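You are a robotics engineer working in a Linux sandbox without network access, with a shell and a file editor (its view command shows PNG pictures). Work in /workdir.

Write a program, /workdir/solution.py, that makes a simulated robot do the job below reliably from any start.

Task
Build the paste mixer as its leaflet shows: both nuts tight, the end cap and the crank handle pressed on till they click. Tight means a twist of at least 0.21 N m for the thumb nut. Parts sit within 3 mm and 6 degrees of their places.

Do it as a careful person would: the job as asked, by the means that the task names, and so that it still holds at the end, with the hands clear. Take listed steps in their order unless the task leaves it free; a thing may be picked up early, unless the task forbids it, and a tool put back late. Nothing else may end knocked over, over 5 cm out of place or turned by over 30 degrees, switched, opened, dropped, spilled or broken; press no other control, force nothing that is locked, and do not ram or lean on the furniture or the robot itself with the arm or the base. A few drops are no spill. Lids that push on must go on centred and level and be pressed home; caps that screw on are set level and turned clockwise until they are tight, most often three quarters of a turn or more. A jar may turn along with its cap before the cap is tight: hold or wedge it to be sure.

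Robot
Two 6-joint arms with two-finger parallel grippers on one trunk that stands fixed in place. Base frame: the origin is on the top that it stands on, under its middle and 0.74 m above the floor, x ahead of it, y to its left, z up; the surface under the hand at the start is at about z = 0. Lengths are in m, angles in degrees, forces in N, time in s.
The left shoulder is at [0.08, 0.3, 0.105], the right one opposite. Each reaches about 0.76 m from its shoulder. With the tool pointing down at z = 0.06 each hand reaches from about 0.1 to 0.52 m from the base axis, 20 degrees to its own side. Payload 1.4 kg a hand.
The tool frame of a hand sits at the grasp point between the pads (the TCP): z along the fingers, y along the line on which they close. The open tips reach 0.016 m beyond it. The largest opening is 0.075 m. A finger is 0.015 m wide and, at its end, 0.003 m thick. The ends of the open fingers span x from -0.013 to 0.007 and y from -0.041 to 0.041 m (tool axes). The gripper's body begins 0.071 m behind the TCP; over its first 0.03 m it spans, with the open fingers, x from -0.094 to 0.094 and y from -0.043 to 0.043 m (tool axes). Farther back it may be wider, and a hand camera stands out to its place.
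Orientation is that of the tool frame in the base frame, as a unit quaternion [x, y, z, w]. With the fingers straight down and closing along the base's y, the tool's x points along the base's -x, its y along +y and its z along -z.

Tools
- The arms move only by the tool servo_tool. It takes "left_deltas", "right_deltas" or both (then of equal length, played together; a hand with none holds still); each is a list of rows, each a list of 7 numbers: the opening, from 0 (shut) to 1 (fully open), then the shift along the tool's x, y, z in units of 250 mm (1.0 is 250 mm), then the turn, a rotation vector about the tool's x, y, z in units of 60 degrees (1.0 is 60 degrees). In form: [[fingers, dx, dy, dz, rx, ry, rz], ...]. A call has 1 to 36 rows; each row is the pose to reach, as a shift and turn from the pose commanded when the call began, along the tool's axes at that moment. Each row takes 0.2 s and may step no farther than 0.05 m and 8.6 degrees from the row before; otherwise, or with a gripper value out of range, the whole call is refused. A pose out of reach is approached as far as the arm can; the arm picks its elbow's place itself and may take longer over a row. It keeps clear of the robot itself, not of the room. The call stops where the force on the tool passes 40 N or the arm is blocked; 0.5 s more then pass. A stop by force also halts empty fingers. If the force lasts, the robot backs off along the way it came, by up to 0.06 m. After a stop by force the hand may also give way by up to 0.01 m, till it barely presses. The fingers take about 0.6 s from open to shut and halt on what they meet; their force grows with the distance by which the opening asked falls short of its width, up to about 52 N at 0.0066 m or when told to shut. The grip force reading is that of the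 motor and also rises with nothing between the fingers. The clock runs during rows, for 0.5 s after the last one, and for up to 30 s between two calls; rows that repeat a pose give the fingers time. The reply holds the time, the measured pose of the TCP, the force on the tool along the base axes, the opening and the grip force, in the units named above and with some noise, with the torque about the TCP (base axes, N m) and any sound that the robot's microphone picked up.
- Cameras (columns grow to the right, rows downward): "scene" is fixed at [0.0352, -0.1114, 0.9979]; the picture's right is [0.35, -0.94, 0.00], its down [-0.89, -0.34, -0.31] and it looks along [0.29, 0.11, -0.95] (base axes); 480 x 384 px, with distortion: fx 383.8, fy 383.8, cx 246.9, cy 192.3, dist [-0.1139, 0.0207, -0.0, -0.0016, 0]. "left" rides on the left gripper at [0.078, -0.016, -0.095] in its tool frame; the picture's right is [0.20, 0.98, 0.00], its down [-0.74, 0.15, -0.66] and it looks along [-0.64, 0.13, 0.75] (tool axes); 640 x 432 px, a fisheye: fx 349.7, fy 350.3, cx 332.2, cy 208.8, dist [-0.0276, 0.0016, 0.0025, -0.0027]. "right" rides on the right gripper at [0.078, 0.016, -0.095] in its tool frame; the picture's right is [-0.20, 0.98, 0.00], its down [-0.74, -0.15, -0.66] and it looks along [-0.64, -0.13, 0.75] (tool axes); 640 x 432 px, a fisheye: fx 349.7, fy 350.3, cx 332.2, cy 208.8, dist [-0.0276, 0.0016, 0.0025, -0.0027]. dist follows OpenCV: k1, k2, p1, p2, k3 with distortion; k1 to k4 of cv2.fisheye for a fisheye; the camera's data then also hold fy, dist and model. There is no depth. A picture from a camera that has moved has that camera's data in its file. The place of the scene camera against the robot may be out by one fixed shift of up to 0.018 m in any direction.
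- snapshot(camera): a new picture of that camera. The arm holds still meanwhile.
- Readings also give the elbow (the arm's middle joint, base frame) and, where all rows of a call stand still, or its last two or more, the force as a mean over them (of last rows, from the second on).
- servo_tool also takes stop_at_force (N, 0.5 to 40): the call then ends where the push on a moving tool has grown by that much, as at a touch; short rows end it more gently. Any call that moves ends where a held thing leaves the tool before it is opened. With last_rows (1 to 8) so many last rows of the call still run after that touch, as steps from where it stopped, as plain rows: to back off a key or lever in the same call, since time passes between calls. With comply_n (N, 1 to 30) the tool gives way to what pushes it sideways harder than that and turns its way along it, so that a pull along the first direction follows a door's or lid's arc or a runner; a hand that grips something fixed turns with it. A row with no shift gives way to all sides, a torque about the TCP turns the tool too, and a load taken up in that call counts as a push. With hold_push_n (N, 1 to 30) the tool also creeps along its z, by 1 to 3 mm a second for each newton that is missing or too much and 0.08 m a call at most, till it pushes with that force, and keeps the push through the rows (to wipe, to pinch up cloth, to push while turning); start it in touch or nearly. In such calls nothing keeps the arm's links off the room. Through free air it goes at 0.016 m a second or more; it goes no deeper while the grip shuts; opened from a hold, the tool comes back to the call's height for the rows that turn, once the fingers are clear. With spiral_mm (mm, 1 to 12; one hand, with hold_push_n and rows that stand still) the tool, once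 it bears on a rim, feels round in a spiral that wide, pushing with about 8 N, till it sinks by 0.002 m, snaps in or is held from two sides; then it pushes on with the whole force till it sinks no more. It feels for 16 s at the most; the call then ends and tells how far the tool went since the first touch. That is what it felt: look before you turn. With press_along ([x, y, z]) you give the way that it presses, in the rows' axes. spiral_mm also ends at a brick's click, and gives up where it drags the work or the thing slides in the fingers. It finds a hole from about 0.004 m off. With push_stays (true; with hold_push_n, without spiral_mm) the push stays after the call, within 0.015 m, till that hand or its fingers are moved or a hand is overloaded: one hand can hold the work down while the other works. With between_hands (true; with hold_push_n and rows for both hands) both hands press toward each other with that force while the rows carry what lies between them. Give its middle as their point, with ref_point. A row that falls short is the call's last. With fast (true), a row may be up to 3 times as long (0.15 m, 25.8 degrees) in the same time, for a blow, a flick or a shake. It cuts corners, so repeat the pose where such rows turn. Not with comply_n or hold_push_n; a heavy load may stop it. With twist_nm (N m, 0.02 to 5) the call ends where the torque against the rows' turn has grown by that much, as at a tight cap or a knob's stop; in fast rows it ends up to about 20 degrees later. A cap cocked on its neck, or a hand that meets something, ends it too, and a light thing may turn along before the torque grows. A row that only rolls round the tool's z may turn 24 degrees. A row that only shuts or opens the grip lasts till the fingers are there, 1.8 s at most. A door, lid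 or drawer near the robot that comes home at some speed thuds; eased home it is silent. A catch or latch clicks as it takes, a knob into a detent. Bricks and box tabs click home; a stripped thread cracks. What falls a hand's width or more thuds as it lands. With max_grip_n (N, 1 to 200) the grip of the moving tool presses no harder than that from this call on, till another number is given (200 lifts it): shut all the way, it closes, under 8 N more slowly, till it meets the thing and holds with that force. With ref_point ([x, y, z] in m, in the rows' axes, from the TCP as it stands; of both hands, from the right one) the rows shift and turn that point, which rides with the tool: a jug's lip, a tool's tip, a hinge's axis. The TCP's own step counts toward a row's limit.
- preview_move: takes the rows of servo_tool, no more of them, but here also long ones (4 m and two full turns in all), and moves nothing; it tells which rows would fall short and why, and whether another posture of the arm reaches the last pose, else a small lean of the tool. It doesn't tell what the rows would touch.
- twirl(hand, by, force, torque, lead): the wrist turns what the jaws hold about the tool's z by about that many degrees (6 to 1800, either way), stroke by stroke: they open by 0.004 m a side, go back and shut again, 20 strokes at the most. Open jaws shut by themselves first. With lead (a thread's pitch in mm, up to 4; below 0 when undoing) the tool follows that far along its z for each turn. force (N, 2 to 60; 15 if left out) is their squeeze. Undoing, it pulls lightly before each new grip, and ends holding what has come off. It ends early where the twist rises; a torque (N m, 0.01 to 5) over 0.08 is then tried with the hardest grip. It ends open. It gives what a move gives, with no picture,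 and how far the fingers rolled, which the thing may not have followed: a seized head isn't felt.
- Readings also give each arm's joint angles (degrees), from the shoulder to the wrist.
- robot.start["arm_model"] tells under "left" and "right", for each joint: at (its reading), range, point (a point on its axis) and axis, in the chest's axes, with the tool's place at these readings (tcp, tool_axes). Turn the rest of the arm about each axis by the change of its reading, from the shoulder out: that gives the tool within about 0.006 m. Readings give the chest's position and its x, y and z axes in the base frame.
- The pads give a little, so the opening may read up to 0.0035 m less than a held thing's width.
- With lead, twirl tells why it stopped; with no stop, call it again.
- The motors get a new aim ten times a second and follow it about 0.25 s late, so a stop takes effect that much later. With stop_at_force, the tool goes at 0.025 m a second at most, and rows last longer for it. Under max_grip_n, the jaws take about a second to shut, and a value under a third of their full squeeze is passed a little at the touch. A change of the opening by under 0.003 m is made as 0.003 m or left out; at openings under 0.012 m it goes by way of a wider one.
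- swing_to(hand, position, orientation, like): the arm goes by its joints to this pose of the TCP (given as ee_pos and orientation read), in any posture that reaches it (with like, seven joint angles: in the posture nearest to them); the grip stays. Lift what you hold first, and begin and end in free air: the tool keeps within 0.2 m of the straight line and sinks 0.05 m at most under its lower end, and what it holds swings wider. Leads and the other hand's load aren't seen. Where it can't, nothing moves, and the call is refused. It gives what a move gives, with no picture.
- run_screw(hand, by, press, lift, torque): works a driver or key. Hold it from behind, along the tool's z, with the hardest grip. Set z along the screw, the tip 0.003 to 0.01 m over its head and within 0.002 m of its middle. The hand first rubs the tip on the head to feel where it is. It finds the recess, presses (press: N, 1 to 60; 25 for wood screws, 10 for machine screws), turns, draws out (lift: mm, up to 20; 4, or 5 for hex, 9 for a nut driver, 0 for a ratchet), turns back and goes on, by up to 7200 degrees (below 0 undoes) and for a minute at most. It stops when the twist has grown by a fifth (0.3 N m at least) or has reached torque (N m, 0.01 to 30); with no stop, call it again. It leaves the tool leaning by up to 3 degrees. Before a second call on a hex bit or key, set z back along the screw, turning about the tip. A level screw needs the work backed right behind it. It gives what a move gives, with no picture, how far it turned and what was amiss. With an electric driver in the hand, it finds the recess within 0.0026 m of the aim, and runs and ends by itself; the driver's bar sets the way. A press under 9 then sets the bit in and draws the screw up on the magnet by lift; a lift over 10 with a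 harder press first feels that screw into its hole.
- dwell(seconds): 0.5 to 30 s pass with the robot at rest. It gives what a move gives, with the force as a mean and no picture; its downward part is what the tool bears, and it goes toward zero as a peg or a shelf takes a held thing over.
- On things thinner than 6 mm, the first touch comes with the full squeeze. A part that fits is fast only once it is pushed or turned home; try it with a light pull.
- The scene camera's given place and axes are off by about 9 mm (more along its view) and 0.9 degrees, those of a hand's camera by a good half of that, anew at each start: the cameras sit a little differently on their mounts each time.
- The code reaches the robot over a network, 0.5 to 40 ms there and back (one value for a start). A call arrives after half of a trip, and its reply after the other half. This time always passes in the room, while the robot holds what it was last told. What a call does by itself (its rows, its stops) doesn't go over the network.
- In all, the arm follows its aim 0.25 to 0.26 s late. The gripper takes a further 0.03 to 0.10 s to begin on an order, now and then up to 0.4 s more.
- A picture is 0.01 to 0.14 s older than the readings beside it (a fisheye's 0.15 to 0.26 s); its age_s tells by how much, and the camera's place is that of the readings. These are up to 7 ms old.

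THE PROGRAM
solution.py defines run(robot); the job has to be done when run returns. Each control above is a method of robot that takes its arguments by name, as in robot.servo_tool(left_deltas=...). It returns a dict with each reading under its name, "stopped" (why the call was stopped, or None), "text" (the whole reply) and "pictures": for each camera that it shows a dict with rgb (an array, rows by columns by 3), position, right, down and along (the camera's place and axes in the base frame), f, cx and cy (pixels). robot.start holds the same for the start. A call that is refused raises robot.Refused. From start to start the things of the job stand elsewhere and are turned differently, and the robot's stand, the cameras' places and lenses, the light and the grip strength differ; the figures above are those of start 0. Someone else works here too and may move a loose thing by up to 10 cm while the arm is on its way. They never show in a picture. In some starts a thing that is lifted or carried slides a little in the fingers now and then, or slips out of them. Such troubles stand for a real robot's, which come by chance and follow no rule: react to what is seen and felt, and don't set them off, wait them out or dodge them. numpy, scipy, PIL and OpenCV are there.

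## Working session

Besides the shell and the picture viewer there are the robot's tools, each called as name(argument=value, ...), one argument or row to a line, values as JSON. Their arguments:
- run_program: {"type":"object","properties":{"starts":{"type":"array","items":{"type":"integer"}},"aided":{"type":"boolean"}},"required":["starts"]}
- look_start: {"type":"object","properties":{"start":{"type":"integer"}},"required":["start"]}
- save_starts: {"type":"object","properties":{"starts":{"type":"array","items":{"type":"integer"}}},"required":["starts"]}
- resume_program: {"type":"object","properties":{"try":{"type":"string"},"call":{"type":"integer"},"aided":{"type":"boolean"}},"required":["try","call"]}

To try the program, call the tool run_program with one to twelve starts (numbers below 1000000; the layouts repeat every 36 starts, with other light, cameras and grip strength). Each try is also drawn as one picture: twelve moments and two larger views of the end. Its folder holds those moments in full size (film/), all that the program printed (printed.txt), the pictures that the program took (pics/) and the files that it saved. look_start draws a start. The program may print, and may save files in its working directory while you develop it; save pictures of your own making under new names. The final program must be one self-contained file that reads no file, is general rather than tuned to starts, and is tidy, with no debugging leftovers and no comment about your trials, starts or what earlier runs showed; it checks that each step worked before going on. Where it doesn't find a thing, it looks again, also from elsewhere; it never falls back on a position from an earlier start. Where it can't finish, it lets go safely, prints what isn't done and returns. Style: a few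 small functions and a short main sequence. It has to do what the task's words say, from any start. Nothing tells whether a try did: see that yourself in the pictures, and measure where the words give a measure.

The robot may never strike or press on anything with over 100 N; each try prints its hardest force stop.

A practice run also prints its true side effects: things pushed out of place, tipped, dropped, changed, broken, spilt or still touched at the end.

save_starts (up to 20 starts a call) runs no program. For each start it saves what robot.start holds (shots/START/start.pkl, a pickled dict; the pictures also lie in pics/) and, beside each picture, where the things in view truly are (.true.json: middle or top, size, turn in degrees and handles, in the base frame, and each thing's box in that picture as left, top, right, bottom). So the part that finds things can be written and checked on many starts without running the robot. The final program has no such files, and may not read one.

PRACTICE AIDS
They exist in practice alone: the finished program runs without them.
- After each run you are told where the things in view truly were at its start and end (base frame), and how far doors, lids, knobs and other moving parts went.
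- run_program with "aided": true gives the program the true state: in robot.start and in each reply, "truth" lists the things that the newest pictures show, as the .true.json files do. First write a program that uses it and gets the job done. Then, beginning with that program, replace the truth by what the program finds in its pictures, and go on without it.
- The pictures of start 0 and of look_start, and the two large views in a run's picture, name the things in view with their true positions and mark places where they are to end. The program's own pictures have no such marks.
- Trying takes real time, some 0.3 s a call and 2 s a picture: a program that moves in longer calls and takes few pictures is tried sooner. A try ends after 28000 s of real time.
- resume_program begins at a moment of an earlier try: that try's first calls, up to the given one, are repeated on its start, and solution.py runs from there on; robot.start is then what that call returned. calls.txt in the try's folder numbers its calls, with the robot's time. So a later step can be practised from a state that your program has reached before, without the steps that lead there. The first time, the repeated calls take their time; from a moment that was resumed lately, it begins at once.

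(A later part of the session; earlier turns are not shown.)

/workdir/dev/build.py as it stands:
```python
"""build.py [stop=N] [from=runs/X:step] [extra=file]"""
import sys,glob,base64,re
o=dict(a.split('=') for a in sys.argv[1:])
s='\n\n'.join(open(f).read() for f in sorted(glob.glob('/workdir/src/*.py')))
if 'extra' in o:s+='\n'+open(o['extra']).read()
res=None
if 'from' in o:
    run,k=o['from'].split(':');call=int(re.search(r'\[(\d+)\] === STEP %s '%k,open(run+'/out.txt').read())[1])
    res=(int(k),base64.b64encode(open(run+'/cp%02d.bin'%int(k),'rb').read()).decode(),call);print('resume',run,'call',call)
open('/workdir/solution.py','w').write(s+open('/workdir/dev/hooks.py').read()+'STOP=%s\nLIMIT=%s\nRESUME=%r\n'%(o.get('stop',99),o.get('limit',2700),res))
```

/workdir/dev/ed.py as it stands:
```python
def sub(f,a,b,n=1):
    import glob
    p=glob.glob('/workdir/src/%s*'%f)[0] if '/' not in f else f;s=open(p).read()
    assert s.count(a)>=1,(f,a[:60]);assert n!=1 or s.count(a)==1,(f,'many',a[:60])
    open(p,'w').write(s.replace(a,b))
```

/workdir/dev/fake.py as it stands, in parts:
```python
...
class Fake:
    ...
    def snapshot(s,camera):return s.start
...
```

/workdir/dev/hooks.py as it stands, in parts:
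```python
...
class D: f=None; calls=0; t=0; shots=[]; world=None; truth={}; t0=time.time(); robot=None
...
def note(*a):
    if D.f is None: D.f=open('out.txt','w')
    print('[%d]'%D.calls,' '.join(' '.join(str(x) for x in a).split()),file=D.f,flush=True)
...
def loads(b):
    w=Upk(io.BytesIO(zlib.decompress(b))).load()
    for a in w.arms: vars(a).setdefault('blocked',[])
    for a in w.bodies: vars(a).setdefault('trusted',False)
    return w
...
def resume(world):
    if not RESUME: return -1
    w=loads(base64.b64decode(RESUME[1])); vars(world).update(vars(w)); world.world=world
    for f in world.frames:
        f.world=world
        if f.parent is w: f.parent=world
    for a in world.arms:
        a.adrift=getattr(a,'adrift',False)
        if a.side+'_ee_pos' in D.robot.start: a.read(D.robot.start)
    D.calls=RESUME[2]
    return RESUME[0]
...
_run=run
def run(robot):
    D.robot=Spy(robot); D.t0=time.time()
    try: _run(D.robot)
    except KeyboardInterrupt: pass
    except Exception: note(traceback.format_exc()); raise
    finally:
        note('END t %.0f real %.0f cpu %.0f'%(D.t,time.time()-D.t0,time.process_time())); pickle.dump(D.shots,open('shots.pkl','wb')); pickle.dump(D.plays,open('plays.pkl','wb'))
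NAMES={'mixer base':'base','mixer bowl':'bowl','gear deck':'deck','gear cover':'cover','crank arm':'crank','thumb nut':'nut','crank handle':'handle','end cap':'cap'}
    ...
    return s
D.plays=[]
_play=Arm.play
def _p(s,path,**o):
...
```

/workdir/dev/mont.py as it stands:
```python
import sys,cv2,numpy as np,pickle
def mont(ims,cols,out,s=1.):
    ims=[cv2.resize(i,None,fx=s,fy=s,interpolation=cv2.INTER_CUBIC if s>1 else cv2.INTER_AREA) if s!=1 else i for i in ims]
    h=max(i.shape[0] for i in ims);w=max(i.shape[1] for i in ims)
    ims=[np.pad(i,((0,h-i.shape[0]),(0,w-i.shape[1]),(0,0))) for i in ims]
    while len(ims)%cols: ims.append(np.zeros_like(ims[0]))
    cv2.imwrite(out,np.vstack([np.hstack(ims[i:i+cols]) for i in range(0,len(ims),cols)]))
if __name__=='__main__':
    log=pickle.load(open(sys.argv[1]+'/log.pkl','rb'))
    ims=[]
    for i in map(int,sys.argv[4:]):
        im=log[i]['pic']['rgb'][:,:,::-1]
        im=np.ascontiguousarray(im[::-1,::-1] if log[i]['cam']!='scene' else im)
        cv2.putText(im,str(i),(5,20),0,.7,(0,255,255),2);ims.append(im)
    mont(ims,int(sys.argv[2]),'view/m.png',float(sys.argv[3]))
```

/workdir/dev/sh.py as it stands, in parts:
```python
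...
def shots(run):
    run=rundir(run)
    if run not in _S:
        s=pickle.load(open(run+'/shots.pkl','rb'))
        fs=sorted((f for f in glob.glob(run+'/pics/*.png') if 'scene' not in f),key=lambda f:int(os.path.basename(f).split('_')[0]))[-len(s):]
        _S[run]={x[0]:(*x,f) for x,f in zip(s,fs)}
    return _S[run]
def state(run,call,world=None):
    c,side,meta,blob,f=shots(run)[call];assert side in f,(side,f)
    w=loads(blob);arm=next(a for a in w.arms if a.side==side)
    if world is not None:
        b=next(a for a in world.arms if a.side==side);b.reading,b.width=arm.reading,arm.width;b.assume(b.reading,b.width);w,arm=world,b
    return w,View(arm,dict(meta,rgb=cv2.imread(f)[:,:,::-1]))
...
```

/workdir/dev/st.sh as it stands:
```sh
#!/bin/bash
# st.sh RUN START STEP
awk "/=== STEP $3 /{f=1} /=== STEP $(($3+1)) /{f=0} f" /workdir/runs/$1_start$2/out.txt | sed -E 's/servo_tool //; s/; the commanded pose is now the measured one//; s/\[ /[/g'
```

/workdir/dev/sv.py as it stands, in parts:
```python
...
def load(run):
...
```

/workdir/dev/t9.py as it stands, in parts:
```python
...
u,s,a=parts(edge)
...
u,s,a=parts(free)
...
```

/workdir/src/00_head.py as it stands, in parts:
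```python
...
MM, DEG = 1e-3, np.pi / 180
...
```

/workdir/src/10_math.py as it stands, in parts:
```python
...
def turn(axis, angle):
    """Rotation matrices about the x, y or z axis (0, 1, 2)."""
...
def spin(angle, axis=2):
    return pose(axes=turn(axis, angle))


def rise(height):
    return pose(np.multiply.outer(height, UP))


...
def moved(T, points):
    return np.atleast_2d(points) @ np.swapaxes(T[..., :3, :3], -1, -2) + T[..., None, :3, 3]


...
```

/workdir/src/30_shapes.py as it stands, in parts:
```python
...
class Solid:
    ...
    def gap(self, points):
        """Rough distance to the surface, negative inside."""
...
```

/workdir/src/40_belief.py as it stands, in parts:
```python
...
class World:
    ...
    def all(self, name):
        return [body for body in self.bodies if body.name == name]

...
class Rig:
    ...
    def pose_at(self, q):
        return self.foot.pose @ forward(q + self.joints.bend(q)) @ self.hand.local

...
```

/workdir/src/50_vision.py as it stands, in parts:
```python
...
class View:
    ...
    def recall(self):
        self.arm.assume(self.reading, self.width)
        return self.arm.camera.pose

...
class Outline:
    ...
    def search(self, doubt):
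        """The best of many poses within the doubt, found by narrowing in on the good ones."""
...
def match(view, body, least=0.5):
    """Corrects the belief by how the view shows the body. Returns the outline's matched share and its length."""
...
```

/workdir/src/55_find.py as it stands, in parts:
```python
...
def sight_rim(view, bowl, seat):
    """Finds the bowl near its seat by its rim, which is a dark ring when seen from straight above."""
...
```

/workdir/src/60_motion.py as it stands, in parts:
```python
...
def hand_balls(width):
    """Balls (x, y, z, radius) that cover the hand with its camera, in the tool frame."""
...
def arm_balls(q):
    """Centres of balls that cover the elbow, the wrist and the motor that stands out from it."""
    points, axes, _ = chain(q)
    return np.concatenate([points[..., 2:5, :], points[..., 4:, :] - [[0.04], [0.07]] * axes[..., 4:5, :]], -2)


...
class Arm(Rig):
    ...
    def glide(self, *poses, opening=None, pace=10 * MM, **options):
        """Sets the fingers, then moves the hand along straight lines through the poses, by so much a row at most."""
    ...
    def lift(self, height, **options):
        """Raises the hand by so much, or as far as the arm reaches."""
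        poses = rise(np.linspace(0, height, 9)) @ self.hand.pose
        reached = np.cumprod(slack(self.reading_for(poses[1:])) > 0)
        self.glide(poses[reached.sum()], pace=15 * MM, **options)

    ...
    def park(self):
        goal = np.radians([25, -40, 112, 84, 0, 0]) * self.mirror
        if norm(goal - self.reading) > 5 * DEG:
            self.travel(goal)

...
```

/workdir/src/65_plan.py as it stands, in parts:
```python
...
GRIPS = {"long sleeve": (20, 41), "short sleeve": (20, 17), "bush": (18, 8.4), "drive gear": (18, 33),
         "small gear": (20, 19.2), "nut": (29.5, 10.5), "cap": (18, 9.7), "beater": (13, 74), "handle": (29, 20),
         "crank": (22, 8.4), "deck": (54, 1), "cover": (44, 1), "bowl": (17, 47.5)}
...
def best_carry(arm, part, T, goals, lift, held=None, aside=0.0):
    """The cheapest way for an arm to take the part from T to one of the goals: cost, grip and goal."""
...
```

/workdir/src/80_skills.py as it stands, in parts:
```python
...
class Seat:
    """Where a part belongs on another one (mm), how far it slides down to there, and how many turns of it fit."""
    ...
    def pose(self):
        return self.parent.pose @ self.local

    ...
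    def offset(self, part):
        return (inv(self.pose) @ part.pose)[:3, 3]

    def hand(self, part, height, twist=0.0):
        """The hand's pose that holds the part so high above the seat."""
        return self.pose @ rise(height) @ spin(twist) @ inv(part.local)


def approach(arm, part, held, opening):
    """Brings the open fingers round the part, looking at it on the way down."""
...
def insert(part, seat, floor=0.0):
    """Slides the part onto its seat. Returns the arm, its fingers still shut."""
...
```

```bash
cd /workdir && for s in 53 78 74 77 59; do echo "# $s"; dev/st.sh 031 $s 17 | grep -E "press|heard" | tail -9 | cut -c1-150; done
```

```text
# 53
[1119] press 3 [-2.7 2. -3.4] [-0.5, -1.3, 0.6] [(0.148, -88.0, 5), (0.158, 162.0, 5)]
[1120] press 6 [-1.6 1.4 -4.6] [1.5, -1.3, 5.6] [(0.148, -88.0, 6), (0.157, 163.0, 6)]
[1121] press 9 [-0.9 1.8 -5. ] [2.6, -1.1, 7.8] [(0.148, -88.0, 6), (0.157, 163.0, 5)]
[1122] press 12 [-0.6 2. -5.6] [-4.8, 2.7, 5.9] [(0.148, -88.0, 6), (0.157, 163.0, 5)]
[1123] press 15 [-0.5 2.1 -6. ] [-4.3, 2.1, 10.0] [(0.148, -87.0, 6), (0.157, 163.0, 5)]
[1124] press 18 [-1.7 2.2 -6.7] [-1.4, 1.3, 11.6] [(0.148, -87.0, 6), (0.156, 163.0, 3)]
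[1125] press 21 [-1.8 2.4 -7.1] [-1.0, -0.8, 15.4] [(0.148, -87.0, 6), (0.156, 163.0, 3)]
[1126] !! None [('heard', 'snap')]
[1126] press 24 [-1.6 2.3 -8. ] [-1.9, 2.0, 16.5] [(0.148, -86.0, 6), (0.156, 163.0, 6)]
# 78
[1110] press 6 [-1.5 0.7 -1.7] [-2.0, 0.0, 2.6] [(0.148, -89.0, 5), (0.157, 138.0, 5)]
[1111] press 9 [-2.6 0.6 -2.4] [-3.9, 2.9, 3.6] [(0.148, -89.0, 6), (0.157, 138.0, 5)]
[1112] press 12 [-3.2 1.4 -2.8] [-2.0, -0.1, 7.2] [(0.148, -89.0, 6), (0.157, 138.0, 5)]
[1113] press 15 [-4. 1.9 -3.5] [-0.7, 0.7, 10.5] [(0.148, -89.0, 6), (0.157, 138.0, 6)]
[1114] press 18 [-4.9 2.7 -4.2] [-1.2, -0.7, 13.6] [(0.148, -90.0, 7), (0.157, 138.0, 5)]
[1115] press 21 [-6.1 2.8 -4.8] [1.0, -1.6, 16.7] [(0.148, -90.0, 7), (0.157, 138.0, 6)]
[1116] press 24 [-7.6 3.4 -6.1] [0.6, -2.6, 19.8] [(0.148, -90.0, 9), (0.156, 138.0, 8)]
[1117] !! None [('heard', 'snap')]
[1117] press 27 [-9.4 3.5 -8.2] [0.1, -1.1, 20.9] [(0.148, -91.0, 10), (0.156, 138.0, 9)]
# 74
[1485] !! None [('heard', 'thud')]
[1611] press right cost 1.8 tilt 30 [0. 5.5 4.1 6.4 -2.8 0.1]
[1619] press 3 [-1.4 -1.5 -3.5] [3.3, 5.6, 4.1] [(0.148, -74.0, 5), (0.157, 53.0, 3)]
[1620] press 6 [-0.3 -1.7 -5. ] [2.0, 0.8, 5.1] [(0.147, -74.0, 7), (0.157, 54.0, 5)]
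[1621] press 9 [0.3 -2. -5.8] [-0.2, -1.3, 5.5] [(0.147, -74.0, 8), (0.156, 54.0, 6)]
[1622] press 12 [1.3 -1.6 -6.6] [0.3, -1.6, 7.1] [(0.147, -74.0, 9), (0.155, 54.0, 7)]
[1623] !! None [('heard', 'snap')]
[1623] press 15 [1.9 -2.6 -7.7] [0.3, -0.9, 9.9] [(0.147, -74.0, 10), (0.154, 53.0, 10)]
# 77
[1127] press 6 [-0.1 -0.1 -1.4] [0.4, 0.8, 6.3] [(0.148, -89.0, 5), (0.157, -123.0, 5)]
[1128] press 9 [0.2 -0.3 -2.1] [-3.9, -2.1, 4.8] [(0.148, -89.0, 6), (0.157, -123.0, 5)]
[1129] press 12 [0.5 -0.1 -2.5] [-2.5, -1.7, 7.0] [(0.148, -89.0, 6), (0.157, -123.0, 6)]
[1130] press 15 [1.3 -0.1 -2.5] [1.7, -0.3, 11.9] [(0.148, -89.0, 7), (0.157, -122.0, 7)]
[1131] press 18 [2.3 -1.1 -3.1] [1.4, 0.7, 13.3] [(0.148, -89.0, 7), (0.157, -122.0, 7)]
[1132] press 21 [2.1 -1.1 -3.7] [-0.9, 0.0, 15.2] [(0.148, -89.0, 8), (0.157, -122.0, 8)]
[1133] press 24 [2.7 -1.4 -4.5] [-1.4, -0.4, 16.3] [(0.148, -89.0, 9), (0.156, -122.0, 10)]
[1134] !! None [('heard', 'snap')]
[1134] press 27 [1.8 -0.8 -5.9] [1.1, 0.1, 20.6] [(0.148, -89.0, 9), (0.156, -123.0, 9)]
# 59
[1021] press right cost 0.7 tilt 20 [0. 4.4 3.9 3.8 0.3 -0.2]
[1029] press 3 [-1.7 -1.3 -2.8] [-2.5, -1.4, -1.6] [(0.148, -91.0, 5)]
[1030] press 6 [-1.6 -0.6 -3.8] [0.3, 1.1, 3.7] [(0.148, -91.0, 5)]
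[1031] press 9 [-1.1 -1.1 -4.3] [1.4, 1.5, 7.2] [(0.148, -91.0, 5)]
[1032] !! None [('heard', 'snap')]
[1032] press 12 [-1.6 -1.8 -5.3] [0.6, 0.8, 9.0] [(0.148, -91.0, 5)]
```

```bash
cd /workdir && python3 - <<'E'
import sys;sys.path.insert(0,'dev')
from ed import sub
sub('dev/hooks.py',"D.plays=[]\n","""def tilts(label,names=('drive gear','crank','cap','handle','bowl')):
    if not D.truth: return
    old=D.truth;D.robot.snapshot(camera='scene');ts={NAMES.get(t['name'],t['name']):t for t in D.truth};D.truth=old
    if 'base' in ts: D.base=pose([*ts['base']['centre'][:2],0],turn(2,(ts['base']['yaw']%180-180)*DEG))
    note('TILTS',label,*['%s %s %d;'%(n,moved(inv(D.base),np.array(t['centre']))[0]/MM,t['tilt']) for n,t in ts.items() if n in names and (t['centre'][2]>.03) or n in GRIPS and 2<t['tilt']<45])
D.plays=[]
""")
sub('dev/hooks.py',"    try: _run(D.robot)\n","    try: _run(D.robot); tilts('end')\n")
E
cat > dev/e9.py <<'E'
_po=press_on
def press_on(part,seat):
    _po(part,seat);w=part.world
    for a in w.arms:a.park()
    tilts('after '+part.name)
    if part.name=='handle':
        cost,held,arm=min(((*best_carry(a,part,part.pose,part.pose[None],10*MM)[:2],a) for a in w.arms),key=lambda p:p[0])
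        for h in (2,4,6):
            part.trusted=True
            approach(arm,part,held,40*MM);tilts('around')
            T=part.pose@held
            arm.glide(opening=0,max_grip_n=200);tilts('gripped')
            for k in range(2,h+3,2):
                arm.glide(rise(k*MM)@T);tilts('up %d %s %s'%(k,(arm.hand.pose-T)[:3,3]/MM,arm.reply[arm.side+'_force']))
            arm.lift(35*MM,opening=40*MM);arm.park();tilts('released')
E
python3 dev/build.py limit=4800 from=runs/031_start78:15 extra=dev/e9.py
```

```text
resume runs/031_start78 call 977
```

resume_program(
  try="runs/031_start78",
  call=977,
  aided=true,
)

```text
start 78: the program ran to its end; ended at 1470 s after 313 calls; force stops 0; side effects: none; picture: runs/032_start78/film.png
truly, at the start (base frame, m): mixer base middle [0.355, 0.13, 0.066], turned -90.0 degrees; mixer bowl middle [0.276, 0.35, 0.024], turned -89.0 degrees; gear deck middle [0.395, 0.398, 0.025], turned -98.0 degrees; gear cover middle [0.476, 0.386, 0.015], turned -98.0 degrees; long sleeve middle [0.461, 0.114, 0.028], turned 16.0 degrees; beater middle [0.473, -0.256, 0.013], turned 156.0 degrees; small gear middle [0.189, -0.179, 0.01], turned 163.0 degrees; long sleeve middle [0.515, 0.176, 0.028], turned -55.0 degrees; beater middle [0.433, -0.036, 0.013], turned -38.0 degrees; small gear middle [0.261, -0.039, 0.01], turned 42.0 degrees; bush middle [0.121, 0.044, 0.004], turned 99.0 degrees; drive gear middle [0.469, 0.057, 0.035], turned 174.0 degrees; crank arm middle [0.366, -0.058, 0.015], turned -71.0 degrees; thumb nut middle [0.162, 0.28, 0.007], turned 138.0 degrees; thumb nut middle [0.316, -0.13, 0.007], turned -89.0 degrees; crank handle middle [0.186, 0.181, 0.011], turned -26.0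 degrees
truly, at the end (base frame, m): mixer base middle [0.355, 0.13, 0.066], turned -90.0 degrees; mixer bowl middle [0.353, 0.129, 0.04], turned -120.0 degrees; gear deck middle [0.355, 0.131, 0.085], turned -90.0 degrees; gear cover middle [0.355, 0.13, 0.11], turned -90.0 degrees; long sleeve middle [0.355, 0.026, 0.044], turned -115.0 degrees; drive gear middle [0.355, 0.068, 0.12], turned 178.0 degrees; crank arm middle [0.354, 0.046, 0.148], turned -92.0 degrees; thumb nut middle [0.355, 0.026, 0.12], turned -98.0 degrees; crank handle middle [0.186, 0.181, 0.011], turned -26.0 degrees; end cap middle [0.355, 0.067, 0.153], turned -136.0 degrees; column middle [0.265, -0.435, 0.024], turned -90.0 degrees; boiler middle [0.27, -0.54, 0.033], turned -90.0 degrees; dome middle [0.365, -0.455, 0.029], turned -90.0 degrees; plate rest middle [0.435, 0.392, 0.006], turned -98.0 degrees; petal basket middle [0.375, -0.55, 0.025], turned -90.0 degrees; swan neck middle [0.465, -0.48, 0.058], turned -90.0 degrees
Setback: the cap has not clicked
Setback: the cap has not clicked
Setback: the cap has not clicked
Setback: the cap has not clicked
Setback: the cap has not clicked
Setback: the cap has not clicked
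Setback: the cap has not clicked
Setback: the cap has not clicked
Setback: the cap has not clicked
Setback: the cap has not clicked
Not done: the cap and all that follows it.
```

```bash
cd /workdir && grep -E "TILTS|SETB|Trace|heard" runs/032*/out.txt | cut -c1-220; grep " press " runs/032*/out.txt | tail -3
```

```text
[1058] !! servo_tool None [('heard', 'snap')]
[1071] SETBACK the cap has not clicked
[1095] SETBACK the cap has not clicked
[1118] SETBACK the cap has not clicked
[1143] SETBACK the cap has not clicked
[1166] SETBACK the cap has not clicked
[1190] SETBACK the cap has not clicked
[1214] SETBACK the cap has not clicked
[1240] SETBACK the cap has not clicked
[1263] SETBACK the cap has not clicked
[1288] SETBACK the cap has not clicked
[1290] TILTS end bowl [ 1. -2. 40.] 0; drive gear [ 62. 0. 120.] 2; crank [ 84. -1. 148.] 4;
[1281] press 33 [ -3.5 -1.2 -13.6] [0.4, -0.7, 23.0] [(0.148, -92.0, 3)]
[1282] press 36 [ -2.5 -1.7 -13.9] [3.2, 3.5, 28.6] [(0.148, -92.0, 3)]
[1283] press 39 [ -2.7 -1.7 -14.3] [3.7, 5.6, 32.4] [(0.148, -92.0, 3)]
```

```bash
cd /workdir && python3 - <<'E'
import sys;sys.path.insert(0,'dev')
from ed import sub
sub('dev/hooks.py',"        a.adrift=getattr(a,'adrift',False)\n","        a.world=world\n")
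E
python3 dev/build.py limit=4800 from=runs/031_start78:15 extra=dev/e9.py
```

```text
resume runs/031_start78 call 977
```

resume_program(
  try="runs/031_start78",
  call=977,
  aided=true,
)

```text
start 78: the program ran to its end; ended at 1339 s after 247 calls; force stops 0; side effects: none; picture: runs/033_start78/film.png
truly, at the start (base frame, m): mixer base middle [0.355, 0.13, 0.066], turned -90.0 degrees; mixer bowl middle [0.276, 0.35, 0.024], turned -89.0 degrees; gear deck middle [0.395, 0.398, 0.025], turned -98.0 degrees; gear cover middle [0.476, 0.386, 0.015], turned -98.0 degrees; long sleeve middle [0.461, 0.114, 0.028], turned 16.0 degrees; beater middle [0.473, -0.256, 0.013], turned 156.0 degrees; small gear middle [0.189, -0.179, 0.01], turned 163.0 degrees; long sleeve middle [0.515, 0.176, 0.028], turned -55.0 degrees; beater middle [0.433, -0.036, 0.013], turned -38.0 degrees; small gear middle [0.261, -0.039, 0.01], turned 42.0 degrees; bush middle [0.121, 0.044, 0.004], turned 99.0 degrees; drive gear middle [0.469, 0.057, 0.035], turned 174.0 degrees; crank arm middle [0.366, -0.058, 0.015], turned -71.0 degrees; thumb nut middle [0.162, 0.28, 0.007], turned 138.0 degrees; thumb nut middle [0.316, -0.13, 0.007], turned -89.0 degrees; crank handle middle [0.186, 0.181, 0.011], turned -26.0 degrees
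truly, at the end (base frame, m): mixer base middle [0.355, 0.13, 0.066], turned -90.0 degrees; mixer bowl middle [0.353, 0.129, 0.04], turned -120.0 degrees; gear deck middle [0.355, 0.13, 0.085], turned -90.0 degrees; gear cover middle [0.355, 0.13, 0.11], turned -90.0 degrees; short sleeve middle [0.355, 0.026, 0.093], turned -13.0 degrees; beater middle [0.355, 0.112, 0.064], turned 135.0 degrees; small gear middle [0.356, 0.149, 0.095], turned 127.0 degrees; long sleeve middle [0.355, 0.026, 0.044], turned -115.0 degrees; beater middle [0.355, 0.149, 0.064], turned 128.0 degrees; small gear middle [0.356, 0.112, 0.095], turned 42.0 degrees; drive gear middle [0.355, 0.068, 0.121], turned -178.0 degrees; crank arm middle [0.355, 0.046, 0.148], turned -88.0 degrees; thumb nut middle [0.355, 0.234, 0.12], turned 55.0 degrees; thumb nut middle [0.355, 0.026, 0.12], turned -98.0 degrees; crank handle middle [0.356, 0.022, 0.156], turned 157.0 degrees; end cap middle [0.355, 0.067, 0.153], turned -118.0 degrees
The paste mixer is built.
```

```bash
cd /workdir && grep -E "TILTS|SETB|Trace|heard" runs/033*/out.txt | sed -E 's/bowl[^;]*;//' | cut -c1-220; grep " press " runs/033*/out.txt | tail -3
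```

```text
[1058] !! servo_tool None [('heard', 'snap')]
[1065] TILTS after cap  drive gear [ 62. 0. 120.] 2; crank [ 84. 0. 148.] 4; cap [ 63. 0. 153.] 2;
[1147] !! servo_tool None [('heard', 'snap')]
[1154] TILTS after handle  drive gear [ 62. 0. 121.] 3; crank [ 84. 0. 148.] 5; handle [108. 0. 156.] 5; cap [ 63. -1. 153.] 3;
[1166] TILTS around  drive gear [ 62. 0. 121.] 3; crank [ 84. 0. 148.] 5; handle [108. 0. 156.] 5; cap [ 63. -1. 153.] 3;
[1168] TILTS gripped  drive gear [ 62. 0. 121.] 2; crank [ 84. 0. 148.] 5; handle [108. 1. 157.] 5; cap [ 63. -1. 153.] 2;
[1170] TILTS up 2 [ 0.2 -0.4 -0.2] [-0.1, 0.3, -0.1]  drive gear [ 61. 0. 121.] 2; crank [ 84. 0. 148.] 5; handle [108. 1. 157.] 5; cap [ 63. 0. 153.] 2;
[1172] TILTS up 4 [0.4 0.8 0.6] [-0.5, 1.2, -3.2]  drive gear [ 61. 0. 121.] 2; crank [ 84. 0. 149.] 5; handle [108. 0. 157.] 5; cap [ 62. -1. 153.] 2;
[1175] TILTS released  drive gear [ 62. 0. 121.] 3; crank [ 85. 0. 148.] 6; handle [109. 1. 157.] 6; cap [ 63. 0. 153.] 3;
[1187] TILTS around  drive gear [ 62. 0. 121.] 3; crank [ 85. 0. 148.] 6; handle [109. 1. 157.] 6; cap [ 63. 0. 153.] 3;
[1189] TILTS gripped  drive gear [ 62. 0. 121.] 2; crank [ 84. 1. 148.] 6; handle [108. 2. 157.] 6; cap [ 63. 0. 153.] 2;
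[1191] TILTS up 2 [ 0.6 -0.3 -1. ] [-0.9, 0.0, -1.1]  drive gear [ 62. 0. 121.] 3; crank [ 85. 0. 149.] 6; handle [108. 1. 157.] 6; cap [ 63. 0. 154.] 3;
[1193] TILTS up 4 [0.6 0.1 1.3] [-0.2, 0.3, 0.0]  drive gear [ 62. 0. 123.] 3; crank [ 85. 0. 151.] 5; handle [108. 1. 159.] 6; cap [ 63. 0. 156.] 3;
[1195] TILTS up 6 [0.6 0.1 3. ] [-3.9, 3.6, -4.7]  drive gear [ 62. 0. 125.] 3; crank [ 84. 0. 153.] 5; handle [108. 1. 161.] 6; cap [ 63. 0. 158.] 3;
[1198] TILTS released  drive gear [ 62. 0. 121.] 3; crank [ 85. 0. 148.] 5; handle [108. 1. 156.] 5; cap [ 63. 0. 153.] 3;
[1210] TILTS around  drive gear [ 62. 0. 121.] 3; crank [ 85. 0. 148.] 5; handle [108. 1. 156.] 5; cap [ 63. 0. 153.] 3;
[1212] TILTS gripped  drive gear [ 62. 0. 121.] 3; crank [ 84. 0. 148.] 5; handle [108. 1. 156.] 5; cap [ 63. 0. 153.] 3;
[1214] TILTS up 2 [0.3 0. 0.7] [-3.3, 3.1, -4.3]  drive gear [ 62. 0. 122.] 3; crank [ 84. 0. 149.] 5; handle [108. 1. 158.] 5; cap [ 63. -1. 155.] 3;
[1216] TILTS up 4 [0.6 0.3 2.5] [-2.4, 2.8, -4.8]  drive gear [ 62. 0. 124.] 2; crank [ 84. 0. 151.] 5; handle [108. 1. 160.] 5; cap [ 63. -1. 157.] 2;
[1218] TILTS up 6 [-0. 0.4 5.3] [-1.5, 1.1, -2.1]  drive gear [ 61. 0. 126.] 2; crank [ 84. 0. 154.] 5; handle [108. 1. 163.] 5; cap [ 63. -1. 159.] 2;
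[1220] TILTS up 8 [-0. 0.3 6.9] [-1.3, 0.7, -1.6]  drive gear [ 61. 0. 128.] 2; crank [ 84. 0. 156.] 5; handle [108. 1. 164.] 5; cap [ 63. -1. 161.] 2;
[1223] TILTS released  drive gear [ 62. 0. 121.] 3; crank [ 84. 0. 148.] 5; handle [108. 1. 156.] 5; cap [ 63. 0. 153.] 3;
[1224] TILTS end  drive gear [ 62. 0. 121.] 3; crank [ 84. 0. 148.] 5; handle [108. 1. 156.] 5; cap [ 63. 0. 153.] 3;
[1145] press 21 [-2.9 2. -4.7] [1.6, -0.8, 15.8] [(0.148, -88.0, 5), (0.157, 157.0, 3), (0.153, -118.0, 3)]
[1146] press 24 [-3.7 1.1 -5.6] [-1.2, 1.4, 16.2] [(0.148, -88.0, 6), (0.157, 157.0, 3), (0.153, -118.0, 3)]
[1147] press 27 [-4.2 2.5 -8.1] [0.9, -0.5, 20.0] [(0.148, -88.0, 6), (0.156, 157.0, 4), (0.153, -118.0, 3)]
```

```bash
cd /workdir && python3 - <<'E'
import sys;sys.path.insert(0,'dev')
from ed import sub
sub('dev/build.py',"if 'from' in o:\n","""if o.get('from','').endswith(':18'):
    import pickle
    call,_,_,blob=pickle.load(open(o['from'][:-3]+'/shots.pkl','rb'))[-1];res=(18,base64.b64encode(blob).decode(),call);print('call',call)
elif 'from' in o:
""")
E
cat > dev/e9.py <<'E'
_wd=withdraw
def withdraw(w):
    _wd(w);tilts('start');part=w.all('handle')[0]
    cost,held,arm=min(((*best_carry(a,part,part.pose,part.pose[None],10*MM)[:2],a) for a in w.arms),key=lambda p:p[0])
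    for h in (0,8):
        part.trusted=True
        approach(arm,part,held,40*MM)
        T=part.pose@held;C=part.parent.pose
        arm.glide(opening=0,max_grip_n=200);tilts('gripped')
        for k in (1,2):
            arm.glide(rise(2*MM*k*(h==0))@C@spin(-k*h/2*DEG,1)@inv(C)@T);tilts('up %d %s %s'%(k,(arm.hand.pose-T)[:3,3]/MM,arm.reply[arm.side+'_force']))
        arm.lift(35*MM,opening=40*MM);arm.park();tilts('released');D.robot.dwell(seconds=10);tilts('later')
E
python3 dev/build.py limit=4800 from=runs/031_start78:18 extra=dev/e9.py
```

```text
call 1122
```

resume_program(
  try="runs/031_start78",
  call=1122,
  aided=true,
)

```text
start 78: the program ran to its end; ended at 1318 s after 50 calls; force stops 0; side effects: none; picture: runs/034_start78/film.png
truly, at the start (base frame, m): mixer base middle [0.355, 0.13, 0.066], turned -90.0 degrees; mixer bowl middle [0.276, 0.35, 0.024], turned -89.0 degrees; gear deck middle [0.395, 0.398, 0.025], turned -98.0 degrees; gear cover middle [0.476, 0.386, 0.015], turned -98.0 degrees; long sleeve middle [0.461, 0.114, 0.028], turned 16.0 degrees; beater middle [0.473, -0.256, 0.013], turned 156.0 degrees; small gear middle [0.189, -0.179, 0.01], turned 163.0 degrees; long sleeve middle [0.515, 0.176, 0.028], turned -55.0 degrees; beater middle [0.433, -0.036, 0.013], turned -38.0 degrees; small gear middle [0.261, -0.039, 0.01], turned 42.0 degrees; bush middle [0.121, 0.044, 0.004], turned 99.0 degrees; drive gear middle [0.469, 0.057, 0.035], turned 174.0 degrees; crank arm middle [0.366, -0.058, 0.015], turned -71.0 degrees; thumb nut middle [0.162, 0.28, 0.007], turned 138.0 degrees; thumb nut middle [0.316, -0.13, 0.007], turned -89.0 degrees; crank handle middle [0.186, 0.181, 0.011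], turned -26.0 degrees
truly, at the end (base frame, m): mixer base middle [0.355, 0.13, 0.066], turned -90.0 degrees; mixer bowl middle [0.353, 0.129, 0.04], turned -120.0 degrees; gear deck middle [0.355, 0.13, 0.085], turned -90.0 degrees; gear cover middle [0.355, 0.13, 0.11], turned -90.0 degrees; long sleeve middle [0.355, 0.234, 0.044], turned 17.0 degrees; short sleeve middle [0.355, 0.026, 0.093], turned -13.0 degrees; beater middle [0.355, 0.112, 0.064], turned 135.0 degrees; small gear middle [0.356, 0.149, 0.095], turned 127.0 degrees; long sleeve middle [0.355, 0.026, 0.044], turned -115.0 degrees; beater middle [0.355, 0.149, 0.064], turned 128.0 degrees; small gear middle [0.356, 0.112, 0.095], turned 43.0 degrees; drive gear middle [0.355, 0.068, 0.121], turned 177.0 degrees; crank arm middle [0.353, 0.046, 0.148], turned -93.0 degrees; thumb nut middle [0.355, 0.234, 0.12], turned 55.0 degrees; thumb nut middle [0.355, 0.026, 0.12], turned -98.0 degrees; crank handle middle [0.318, -0.051, 0.011], turned 97.0 degrees
The paste mixer is built.
```

```bash
cd /workdir && grep -E "TILTS|SETB|Trace|heard" runs/034*/out.txt | sed -E 's/bowl[^;]*;//' | cut -c1-220
```

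```text
[1124] TILTS start  drive gear [ 62. 0. 121.] 3; crank [ 84. -2. 148.] 6; cap [ 63. -1. 153.] 3;
[1139] TILTS gripped  drive gear [ 62. 0. 121.] 3; crank [ 84. -2. 148.] 6;
[1141] TILTS up 1 [ 0.2 -0.3 0.3] [0.6, -1.0, -1.0]  drive gear [ 62. -1. 121.] 3; crank [ 84. -3. 148.] 6;
[1143] TILTS up 2 [-0.2 -0.4 3.7] [0.1, -0.3, -1.6]  drive gear [ 62. 0. 121.] 3; crank [ 84. -2. 148.] 6;
[1146] TILTS released  drive gear [ 62. 0. 121.] 3; crank [ 84. -2. 148.] 6;
[1148] TILTS later  drive gear [ 62. 0. 121.] 3; crank [ 84. -2. 148.] 6;
[1162] TILTS gripped  drive gear [ 62. 0. 121.] 3; crank [ 84. -2. 148.] 6;
[1164] TILTS up 1 [-0.3 2.5 2.8] [4.8, -5.3, 3.7]  drive gear [ 62. 0. 121.] 3; crank [ 84. -2. 148.] 6;
[1166] TILTS up 2 [-0. 5.7 6.9] [3.5, -4.8, 2.9]  drive gear [ 62. 0. 121.] 3; crank [ 84. -2. 148.] 6;
[1169] TILTS released  drive gear [ 62. 0. 121.] 3; crank [ 84. -2. 148.] 6;
[1171] TILTS later  drive gear [ 62. 0. 121.] 3; crank [ 84. -2. 148.] 6;
[1172] TILTS end  drive gear [ 62. 0. 121.] 3; crank [ 84. -2. 148.] 6;
```

```bash
cd /workdir && grep -vE "TILTS" runs/034*/out.txt | cut -c1-160; tail -5 runs/031_start78/out.txt | cut -c1-200; python3 - <<'E'
import pickle
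for p in pickle.load(open('/workdir/runs/031_start78/plays.pkl','rb')):
    if p[0] in (1117,):print(p[-1][-300:])
print([s[0] for s in pickle.load(open('/workdir/runs/034_start78/shots.pkl','rb'))])
E
cat dev/mv.py
```

```text
[1128] seen 0.52
[1131] seen 0.28
[1152] seen 0.54
[1155] seen 0.14
[1172] END t 1318 real 46 cpu 2
[1117] press 27 [-9.4 3.5 -8.2] [0.1, -1.1, 20.9] [(0.148, -91.0, 10), (0.156, 138.0, 9)]
[1122] jolt handle 0.08 -> 0.91
[1122] jolt handle 0.91 -> 0.92
[1122] FITTED handle 0.92 [-2.9 -0.4 -1.7 4.6 -2.2 0. ] | err [-0.6 -0.5 1.3] tilt 6/8
[1123] END t 1261 real 2025 cpu 75
rip_force: 0.0
right_joint angles: [-24.4, -39.8, 0.0, 111.8, 83.8, 90.3, 0.6]
right_elbow: [-0.076, -0.239, 0.3081]
left joints allow a turn about the tool's z of: [90.0, -150.0]
chest position: [0.0, 0.0001, 0.1049]
chest axes: [[1.0, 0.0, 0.0003], [0.0, 1.0, 0.0], [-0.0003, 0.0, 1.0]]
heard: snap
[1128, 1131, 1137, 1152, 1155, 1160]
"""mv.py RUN cols size  start:call[:name[!]] ...  (nearest shot at or before the call)"""
import sys;sys.path.insert(0,'/workdir/dev')
from sh import *
ims=[];size=int(sys.argv[3])
for a in sys.argv[4:]:
    s,c,*names=a.split(':');r='/workdir/runs/%s_start%s'%(sys.argv[1],s);c=max(k for k in shots(r) if k<=int(c));w,v=state(r,c)
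    for n in names or ['-']:
        if n=='-': im=whole(v,size)
        elif n=='o': im=cv2.resize(overlay(w,v),(size*640//432,size),interpolation=cv2.INTER_AREA)
        elif n=='c': im=np.ascontiguousarray(cv2.resize(whole(v,432)[132:,160:460],(size,size),interpolation=cv2.INTER_CUBIC))
        else: im=draw(v,nearest(w,v,n.strip('!')),size,n[-1]!='!')
        cv2.putText(im,'%s:%d'%(s,c),(3,size-6),0,.5,(0,255,255),1);ims.append(im)
mont(ims,int(sys.argv[2]),'/workdir/view/m.png')
```

```bash
cd /workdir && python3 dev/mv.py 034 3 330 78:1128:c 78:1131:c 78:1137:c 78:1152:c 78:1155:c 78:1160:c; python3 - <<'E'
import pickle,re
for p in pickle.load(open('/workdir/runs/034_start78/plays.pkl','rb')):
    if p[0]>1135:print(p[0],p[1],re.search(p[1]+r'_grip_width: (\S+)',p[-1])[1],p[4][:3],p[5],re.findall('heard.*',p[-1]),end=' | ')
E
```

```text
1138 left 0.0 [ 1.3 -1.1  0.6] None [] | 1140 left 0.0 [ 0.6 -1.  -1. ] None [] | 1142 left 0.0 [ 0.1 -0.3 -1.6] None [] | 1144 left 0.0401 [-3.5  3.1 -2.9] None [] | 1145 left 0.0401 [1.9 0.7 2.8] None [] | 1149 left 0.0401 [-4.8  5.1 -6.2] None [] | 1150 left 0.0401 [ 2.1 -1.3  3.1] None [] | 1153 left 0.0401 [ 2.2 -1.6  2.4] None [] | 1156 left 0.0401 [ 1.9 -1.8  1.5] None [] | 1157 left 0.0401 [ 1.7 -0.9  1.1] None [] | 1158 left 0.0401 [-0.1  0.9 -0.1] None [] | 1161 left 0.0 [ 0.6 -1.4  1. ] None [] | 1163 left 0.0 [ 4.8 -5.3  3.7] None [] | 1165 left 0.0 [ 3.5 -4.8  2.9] None [] | 1167 left 0.0401 [ 2.2 -1.9  0.5] None [] | 1168 left 0.0401 [0.  2.1 1.9] None [] | 
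```

View /workdir/view/m.png

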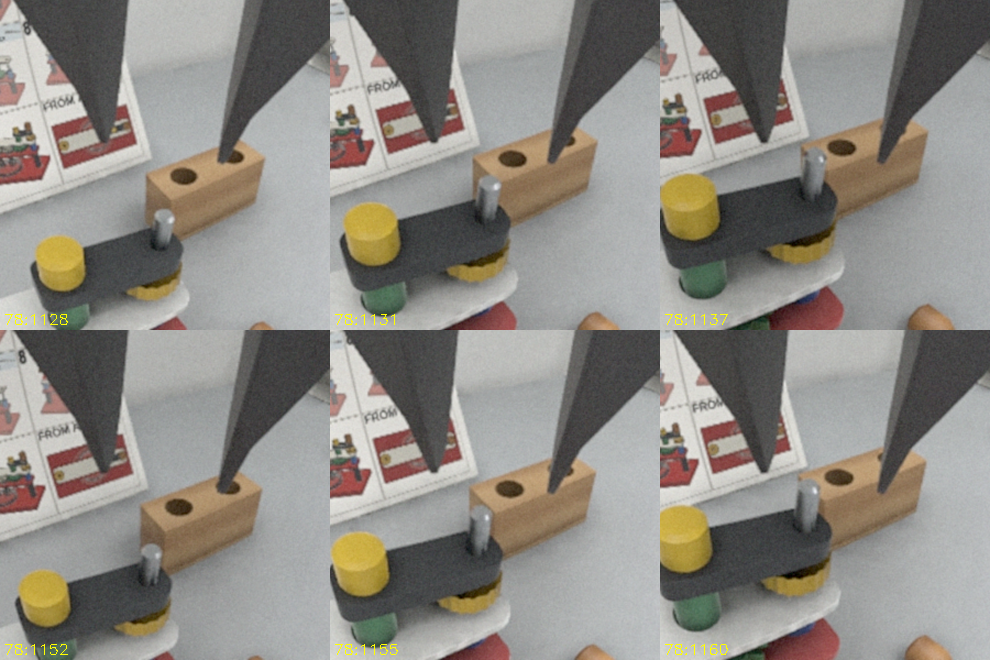

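```bash
cd /workdir && dev/st.sh 031 74 17 | grep -v " rub " | awk -F'[][]' '$2>1476&&$2<1600' | cut -c1-130; grep "locate stand" runs/031_start74/out.txt;  python3 dev/mv.py 031 3 280 74:1510:o 74:1516:o 74:1519:o 74:1532:o 74:1550:o 74:1558:o
```

```text
[1483] sunk [1.6 1.8 -0.7] twist 0 [1.7, 5.0, 3.8] | err [1.7 1.3 2.9] tilt 1/2
[1485] !! None [('heard', 'thud')]
[1496] FITTED handle 0.08 [2. 2.2 -0.7 0.7 -0.7 0.1] | err [-51.4 163.8 144.9] tilt 1/0
[1503] locate handle 0.86 (array([403.1, -129.7, 11.1]), True)
[1503] SETBACK the handle has not stayed in its place
[1503] plan handle right cost 9.0 stop 3 tilt 94 aside -17
[1508] seen 0.41
[1511] seen 0.45
[1516] gripped handle width 39.9 off [-0.6 -0.4 -1.4] | -
[1519] held 0.00 [-0. -0. 0. -0. -0. -0.] w 39.9 mixer 1.00 | -
[1519] SETBACK the handle sits badly in the fingers
[1532] plan handle left cost 5.1 3 tilt 66 aside 0
[1537] seen 0.00
[1541] SETBACK something is in the arm's way
[1550] locate handle 0.41 (array([146.3, -33.1, 11.1]), True)
[1552] SETBACK something is in the arm's way
[1559] !! stopped in row 6 (right hand): the held thing left the tool
[1559] SETBACK stopped in row 6 (right hand): the held thing left the tool
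[1560] drift [-1.2 0.8 0.3 0.2 -0. -0.4]
[1561] after [-1.1 0.3 0.2 0.2 0. -0.2]
[1569] locate handle 0.8 (array([137.3, -14.4, 11.1]), True)
[1569] plan handle left cost 4.2 2 tilt 62 aside 0
[1574] seen 0.81
[1577] seen 0.80
[1585] gripped handle width 20.8 off [-0.7 -0.1 -0.4] | -
[1588] held 0.47 [-0. 0. 0. -0. -0. 0.] w 20.8 mixer 0.71 | -
[1592] held 0.84 [-0.6 0.1 -1.4 0.3 -0.8 0.8] w 20.8 mixer 0.73 | err [0.3 2. 0.9] tilt 1/0
[1592] parent 0.04 [0.4 0.1 49. 0. 0. -0.2] | err [-1.5 -6.4 2.5] tilt 0/6 dyaw -16
[1596] held 0.87 [0.2 -0. -0.4 0.1 -0.3 0.2] w 20.8 mixer 0.75 | err [-0.6 0.8 1.8] tilt 1/1
[1596] jolt crank 0.10 -> 0.72
[1596] jolt crank 0.72 -> 0.73
[1596] parent 0.81 [2. 1.9 48.9 -0.1 -0.3 12.9] | err [-0.4 0.3 2.5] tilt 0/6 dyaw -3
[115] locate stand 0.8 (array([ 421.9, -107.2, 0. ]), False)
```

View /workdir/view/m.png

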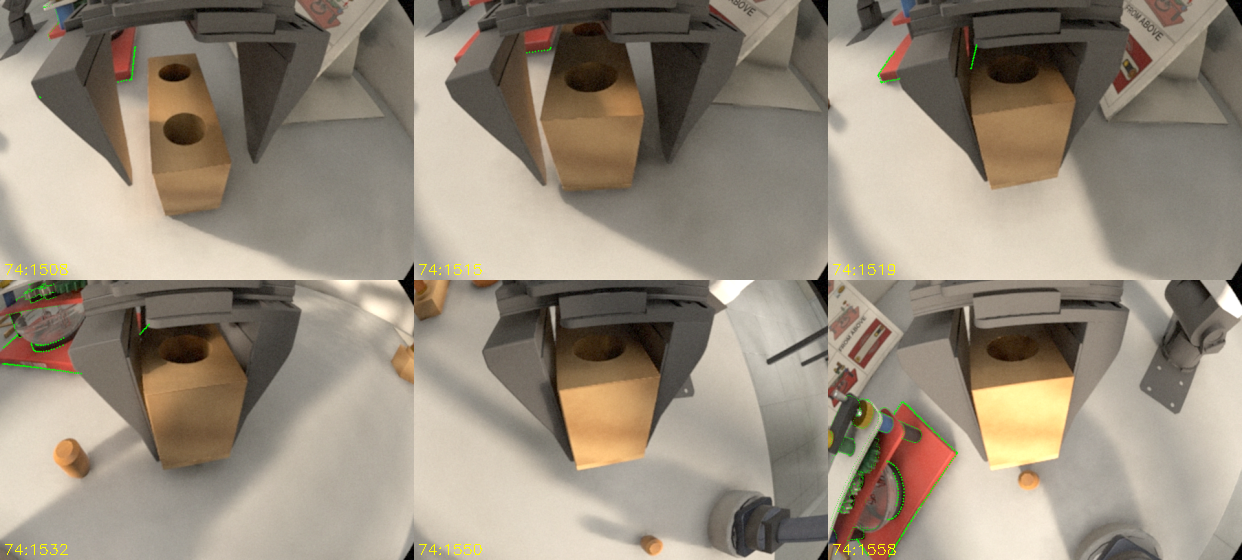

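```bash
cd /workdir && cat > dev/near.py <<'E'
"""near.py RUN START NAME [mm]: calls at whose end the hand (or load) was near the fitted/loose body"""
import sys;sys.path.insert(0,'/workdir/dev')
from sh import *
r='/workdir/runs/%s_start%s'%tuple(sys.argv[1:3]);S=shots(r);ks=sorted(S);last=None;out=[]
for p in pickle.load(open(r+'/plays.pkl','rb')):
    k=min([k for k in ks if k>=p[0]] or [ks[-1]])
    if k!=last:w=loads(S[k][3]);last=k
    a=next(a for a in w.arms if a.side==p[1]);bs=[b for b in w.all(sys.argv[3].replace('_',' ')) if b.known and b is not a.load]
    B=hand_balls(a.width);T=a.pose_at(p[3]);pts=np.vstack([moved(T,B[:,:3]),moved(a.foot.pose,arm_balls(p[3]))]);R=np.r_[B[:,3],.06,[.042]*4]
    if a.load:L=moved(T@a.load.local,np.vstack([s.points for s in a.load.solids]));pts=np.vstack([pts,L]);R=np.r_[R,0*L[:,0]]
    for b in bs:
        g=np.min([s.gap(moved(inv(b.pose),pts))-R for s in b.solids],0)
        if g.min()<float(sys.argv[4])*MM:out.append('%d%s:%.0f(%s)'%(p[0],p[1][0],g.min()/MM,'h%d'%g.argmin() if g.argmin()<len(B) else 'arm' if g.argmin()<len(B)+5 else 'load'))
print(*out)
E
python3 dev/near.py 031 90 bowl 12 | tr ' ' '\n' | awk -F'[lr]:' '$1>310' | tr '\n' ' '; echo; grep "=== STEP" runs/031_start90/out.txt | awk '{printf "%s%s ",$4,$1}'; echo; dev/st.sh 031 90 6 | cut -c1-120 | tail -22; dev/st.sh 031 90 8 | cut -c1-140 | head -8
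```

```text
353l:5(h22) 354l:4(h22) 355l:4(h22) 499l:9(load) 500l:4(load) 501l:-1(load) 502l:-7(load) 503l:-13(load) 504l:-19(load) 505l:-23(load) 506l:-22(load) 507l:-22(load) 508l:-22(load) 509l:-22(load) 510l:-23(load) 511l:-22(load) 512l:-22(load) 513l:-22(load) 514l:-22(load) 515l:-22(load) 516l:-22(load) 517l:-23(load) 518l:-22(load) 519l:-22(load) 
0[115] 1[162] 2[210] 3[310] 4[358] 5[394] 6[438] 7[529] 8[562] 9[605] 10[646] 11[683] 12[724] 13[765] 14[853] 15[938] 16[979] 17[1030] 
[466] plan beater left cost 2.4 2 tilt 37 aside 0
[471] seen 1.00
[474] seen 1.00
[479] gripped beater width 6.7 off [-2. -0.3 -0.3] | err [-0.6 -4. -1. ] tilt 83/83 dyaw 0
[482] held 0.62 [-1.8 -0.1 -0. -0.1 -1.3 -0.1] w 6.7 mixer 0.91 | err [-0.4 -2.7 2.2] tilt 84/82 dyaw 1
[486] held 0.77 [-0.2 -0.1 0.4 -0.1 -0. -0.1] w 6.7 mixer 0.88 | err [0.1 0.4 4.4] tilt 1/2 dyaw 1
[491] held 0.97 [-0.3 -0.1 0.5 -0. -0. -0. ] w 6.7 mixer 0.79 | err [1.4 0.5 4. ] tilt 0/2 dyaw 0
[508] sunk [0.9 -0.5 4.2] twist 0 [-1.8, -0.8, 5.1] | err [0.9 0.1 3.2] tilt 1/3 dyaw 0
[509] rub [0. 1.6 4.3 0.2 -0.2 -0. ]
[510] rub [-1.4 -1.3 3.9 -0.2 0.2 -0.6]
[511] rub [0.2 1. 4.2 -0.1 -0.2 0.2]
[512] rub [-1. 1.1 4. -0.1 -0. -0. ]
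[513] rub [0.3 -1.2 4.5 -0. -0.2 -0.4]
[514] rub [-0.6 1.6 4. -0.1 -0. -0. ]
[515] rub [-0.1 -1.8 4.3 -0.2 -0. -0.6]
[516] rub [0.1 1.7 4.2 0.1 -0.3 0.1]
[517] rub [-1.4 -0.7 3.8 -0.1 0.1 -0.5]
[518] rub [1.2 0.5 4.4 -0.1 -0.2 0. ]
[521] held 0.94 [-0.5 -0. 0.7 0.1 0. 0.1] w 6.7 mixer 0.93 | err [0. -0.3 3.3] tilt 0/2 dyaw 0
[525] sunk [0.4 -0.1 2.9] twist 0 [-2.4, 0.4, 5.6] | err [1.1 -0.1 1.9] tilt 0/2 dyaw 0
[529] square ['0.48', '0.38', '0.19', '0.14', '0.12', '0.29']
[529] FITTED beater 0.99 [0.5 -0.1 0.2 0.1 -0.3 0. ] | err [-0. 0.1 0.3] tilt 0/0 dyaw 0
[562] === STEP 8 small gear t 578 real 790 cpu 45
[562] plan small gear left cost 1.1 2 tilt 8 aside 0
[567] seen 0.93
[567] square ['0.22', '0.13', '0.67'] CHANGED
[568] !! None [('left hand out of reach, approached as far as the arm can', "row 8 (row 8: the arm would meet the robot's body; short by 0.0
[569] SETBACK something is in the arm's way
[569] plan small gear left cost 1.0 2 tilt 2 aside 0
[570] SETBACK no free way for the arm
```

```bash
cd /workdir && cat > /tmp/a.py <<'E'
import sys;sys.path.insert(0,'/workdir/dev')
from sh import *
r='/workdir/runs/031_start90';out=[]
for k in sorted(shots(r)):
    if 300<k<800:
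        w,v=state(r,k);b=w.all('bowl')[0];base=w.all('base')[0]
        eye=moved(inv(base.pose),v.recall()[:3,3])[0]
        if norm(eye[:2])<.09 and match(v,base)[0]>.5:
            s=Seat(base,0,16,10);sight_rim(v,b,s);out.append('%d eye%s %s'%(k,np.int32(eye/MM),s.offset(b)[:2]/MM))
print('\n'.join(out))
E
python3 /tmp/a.py; dev/st.sh 031 90 3 | cut -c1-140 | tail -5
```

```text
310 eye[ 19   4 237] [-0.  -0.5]
331 eye[ 78  16 231] [-4.    0.75]
337 eye[ 81  16 232] [-3.25  1.  ]
358 eye[ 81  15 203] [ 0.25 -1.  ]
486 eye[ 11 -13 286] [1. 0.]
491 eye[ 11 -13 284] [ 2.   -0.25]
521 eye[ 10 -13 232] [ 1.5 -0.5]
529 eye[ 13 -13 263] [ 1.5 -0. ]
592 eye[ 88   3 238] [ 0.75 -0.5 ]
596 eye[ 88   4 234] [ 0.5 -0.5]
605 eye[ 88   4 246] [ 1.75 -0.25]
706 eye[ 28 -42 250] [-8. -8.]
710 eye[ 30 -42 246] [-8. -8.]
724 eye[ 29 -42 224] [ 8. -8.]
745 eye[-72 -16 262] [ 1.75 -0.  ]
750 eye[-72 -16 262] [ 1.5  -0.25]
765 eye[-73 -17 248] [ 0.75 -0.25]
769 eye[ 12  65 136] [-8. -8.]
772 eye[ 13  66 112] [-8. -8.]
777 eye[14 66 97] [-8. -8.]
781 eye[ 14  65 132] [-8. -8.]
[327] held 0.96 [0.3 0. 0. -0.1 -0. 0.1] w 53.7 mixer 1.00 | err [0.3 1. 1.7] tilt 0/1 dyaw -0
[331] held 0.98 [0. 0. 0. -0. -0. 0.] w 53.7 mixer 1.00 | err [2. 0.3 1.3] tilt 1/1 dyaw 0
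[337] held 1.00 [-0. 0. 0. 0. -0. -0.] w 53.7 mixer 1.00 | err [2.1 1.1 1.2] tilt 0/0 dyaw 0
[354] sunk [0.8 1.2 0.7] twist 0 [1.8, 1.7, 4.3] | err [0.8 1.1 0.7] tilt 1/1 dyaw -0
[358] FITTED deck 0.94 [0.4 0.6 0.8 0.3 0.3 0.1] | err [0.4 0.6 0.8] tilt 0/0 dyaw 0
```

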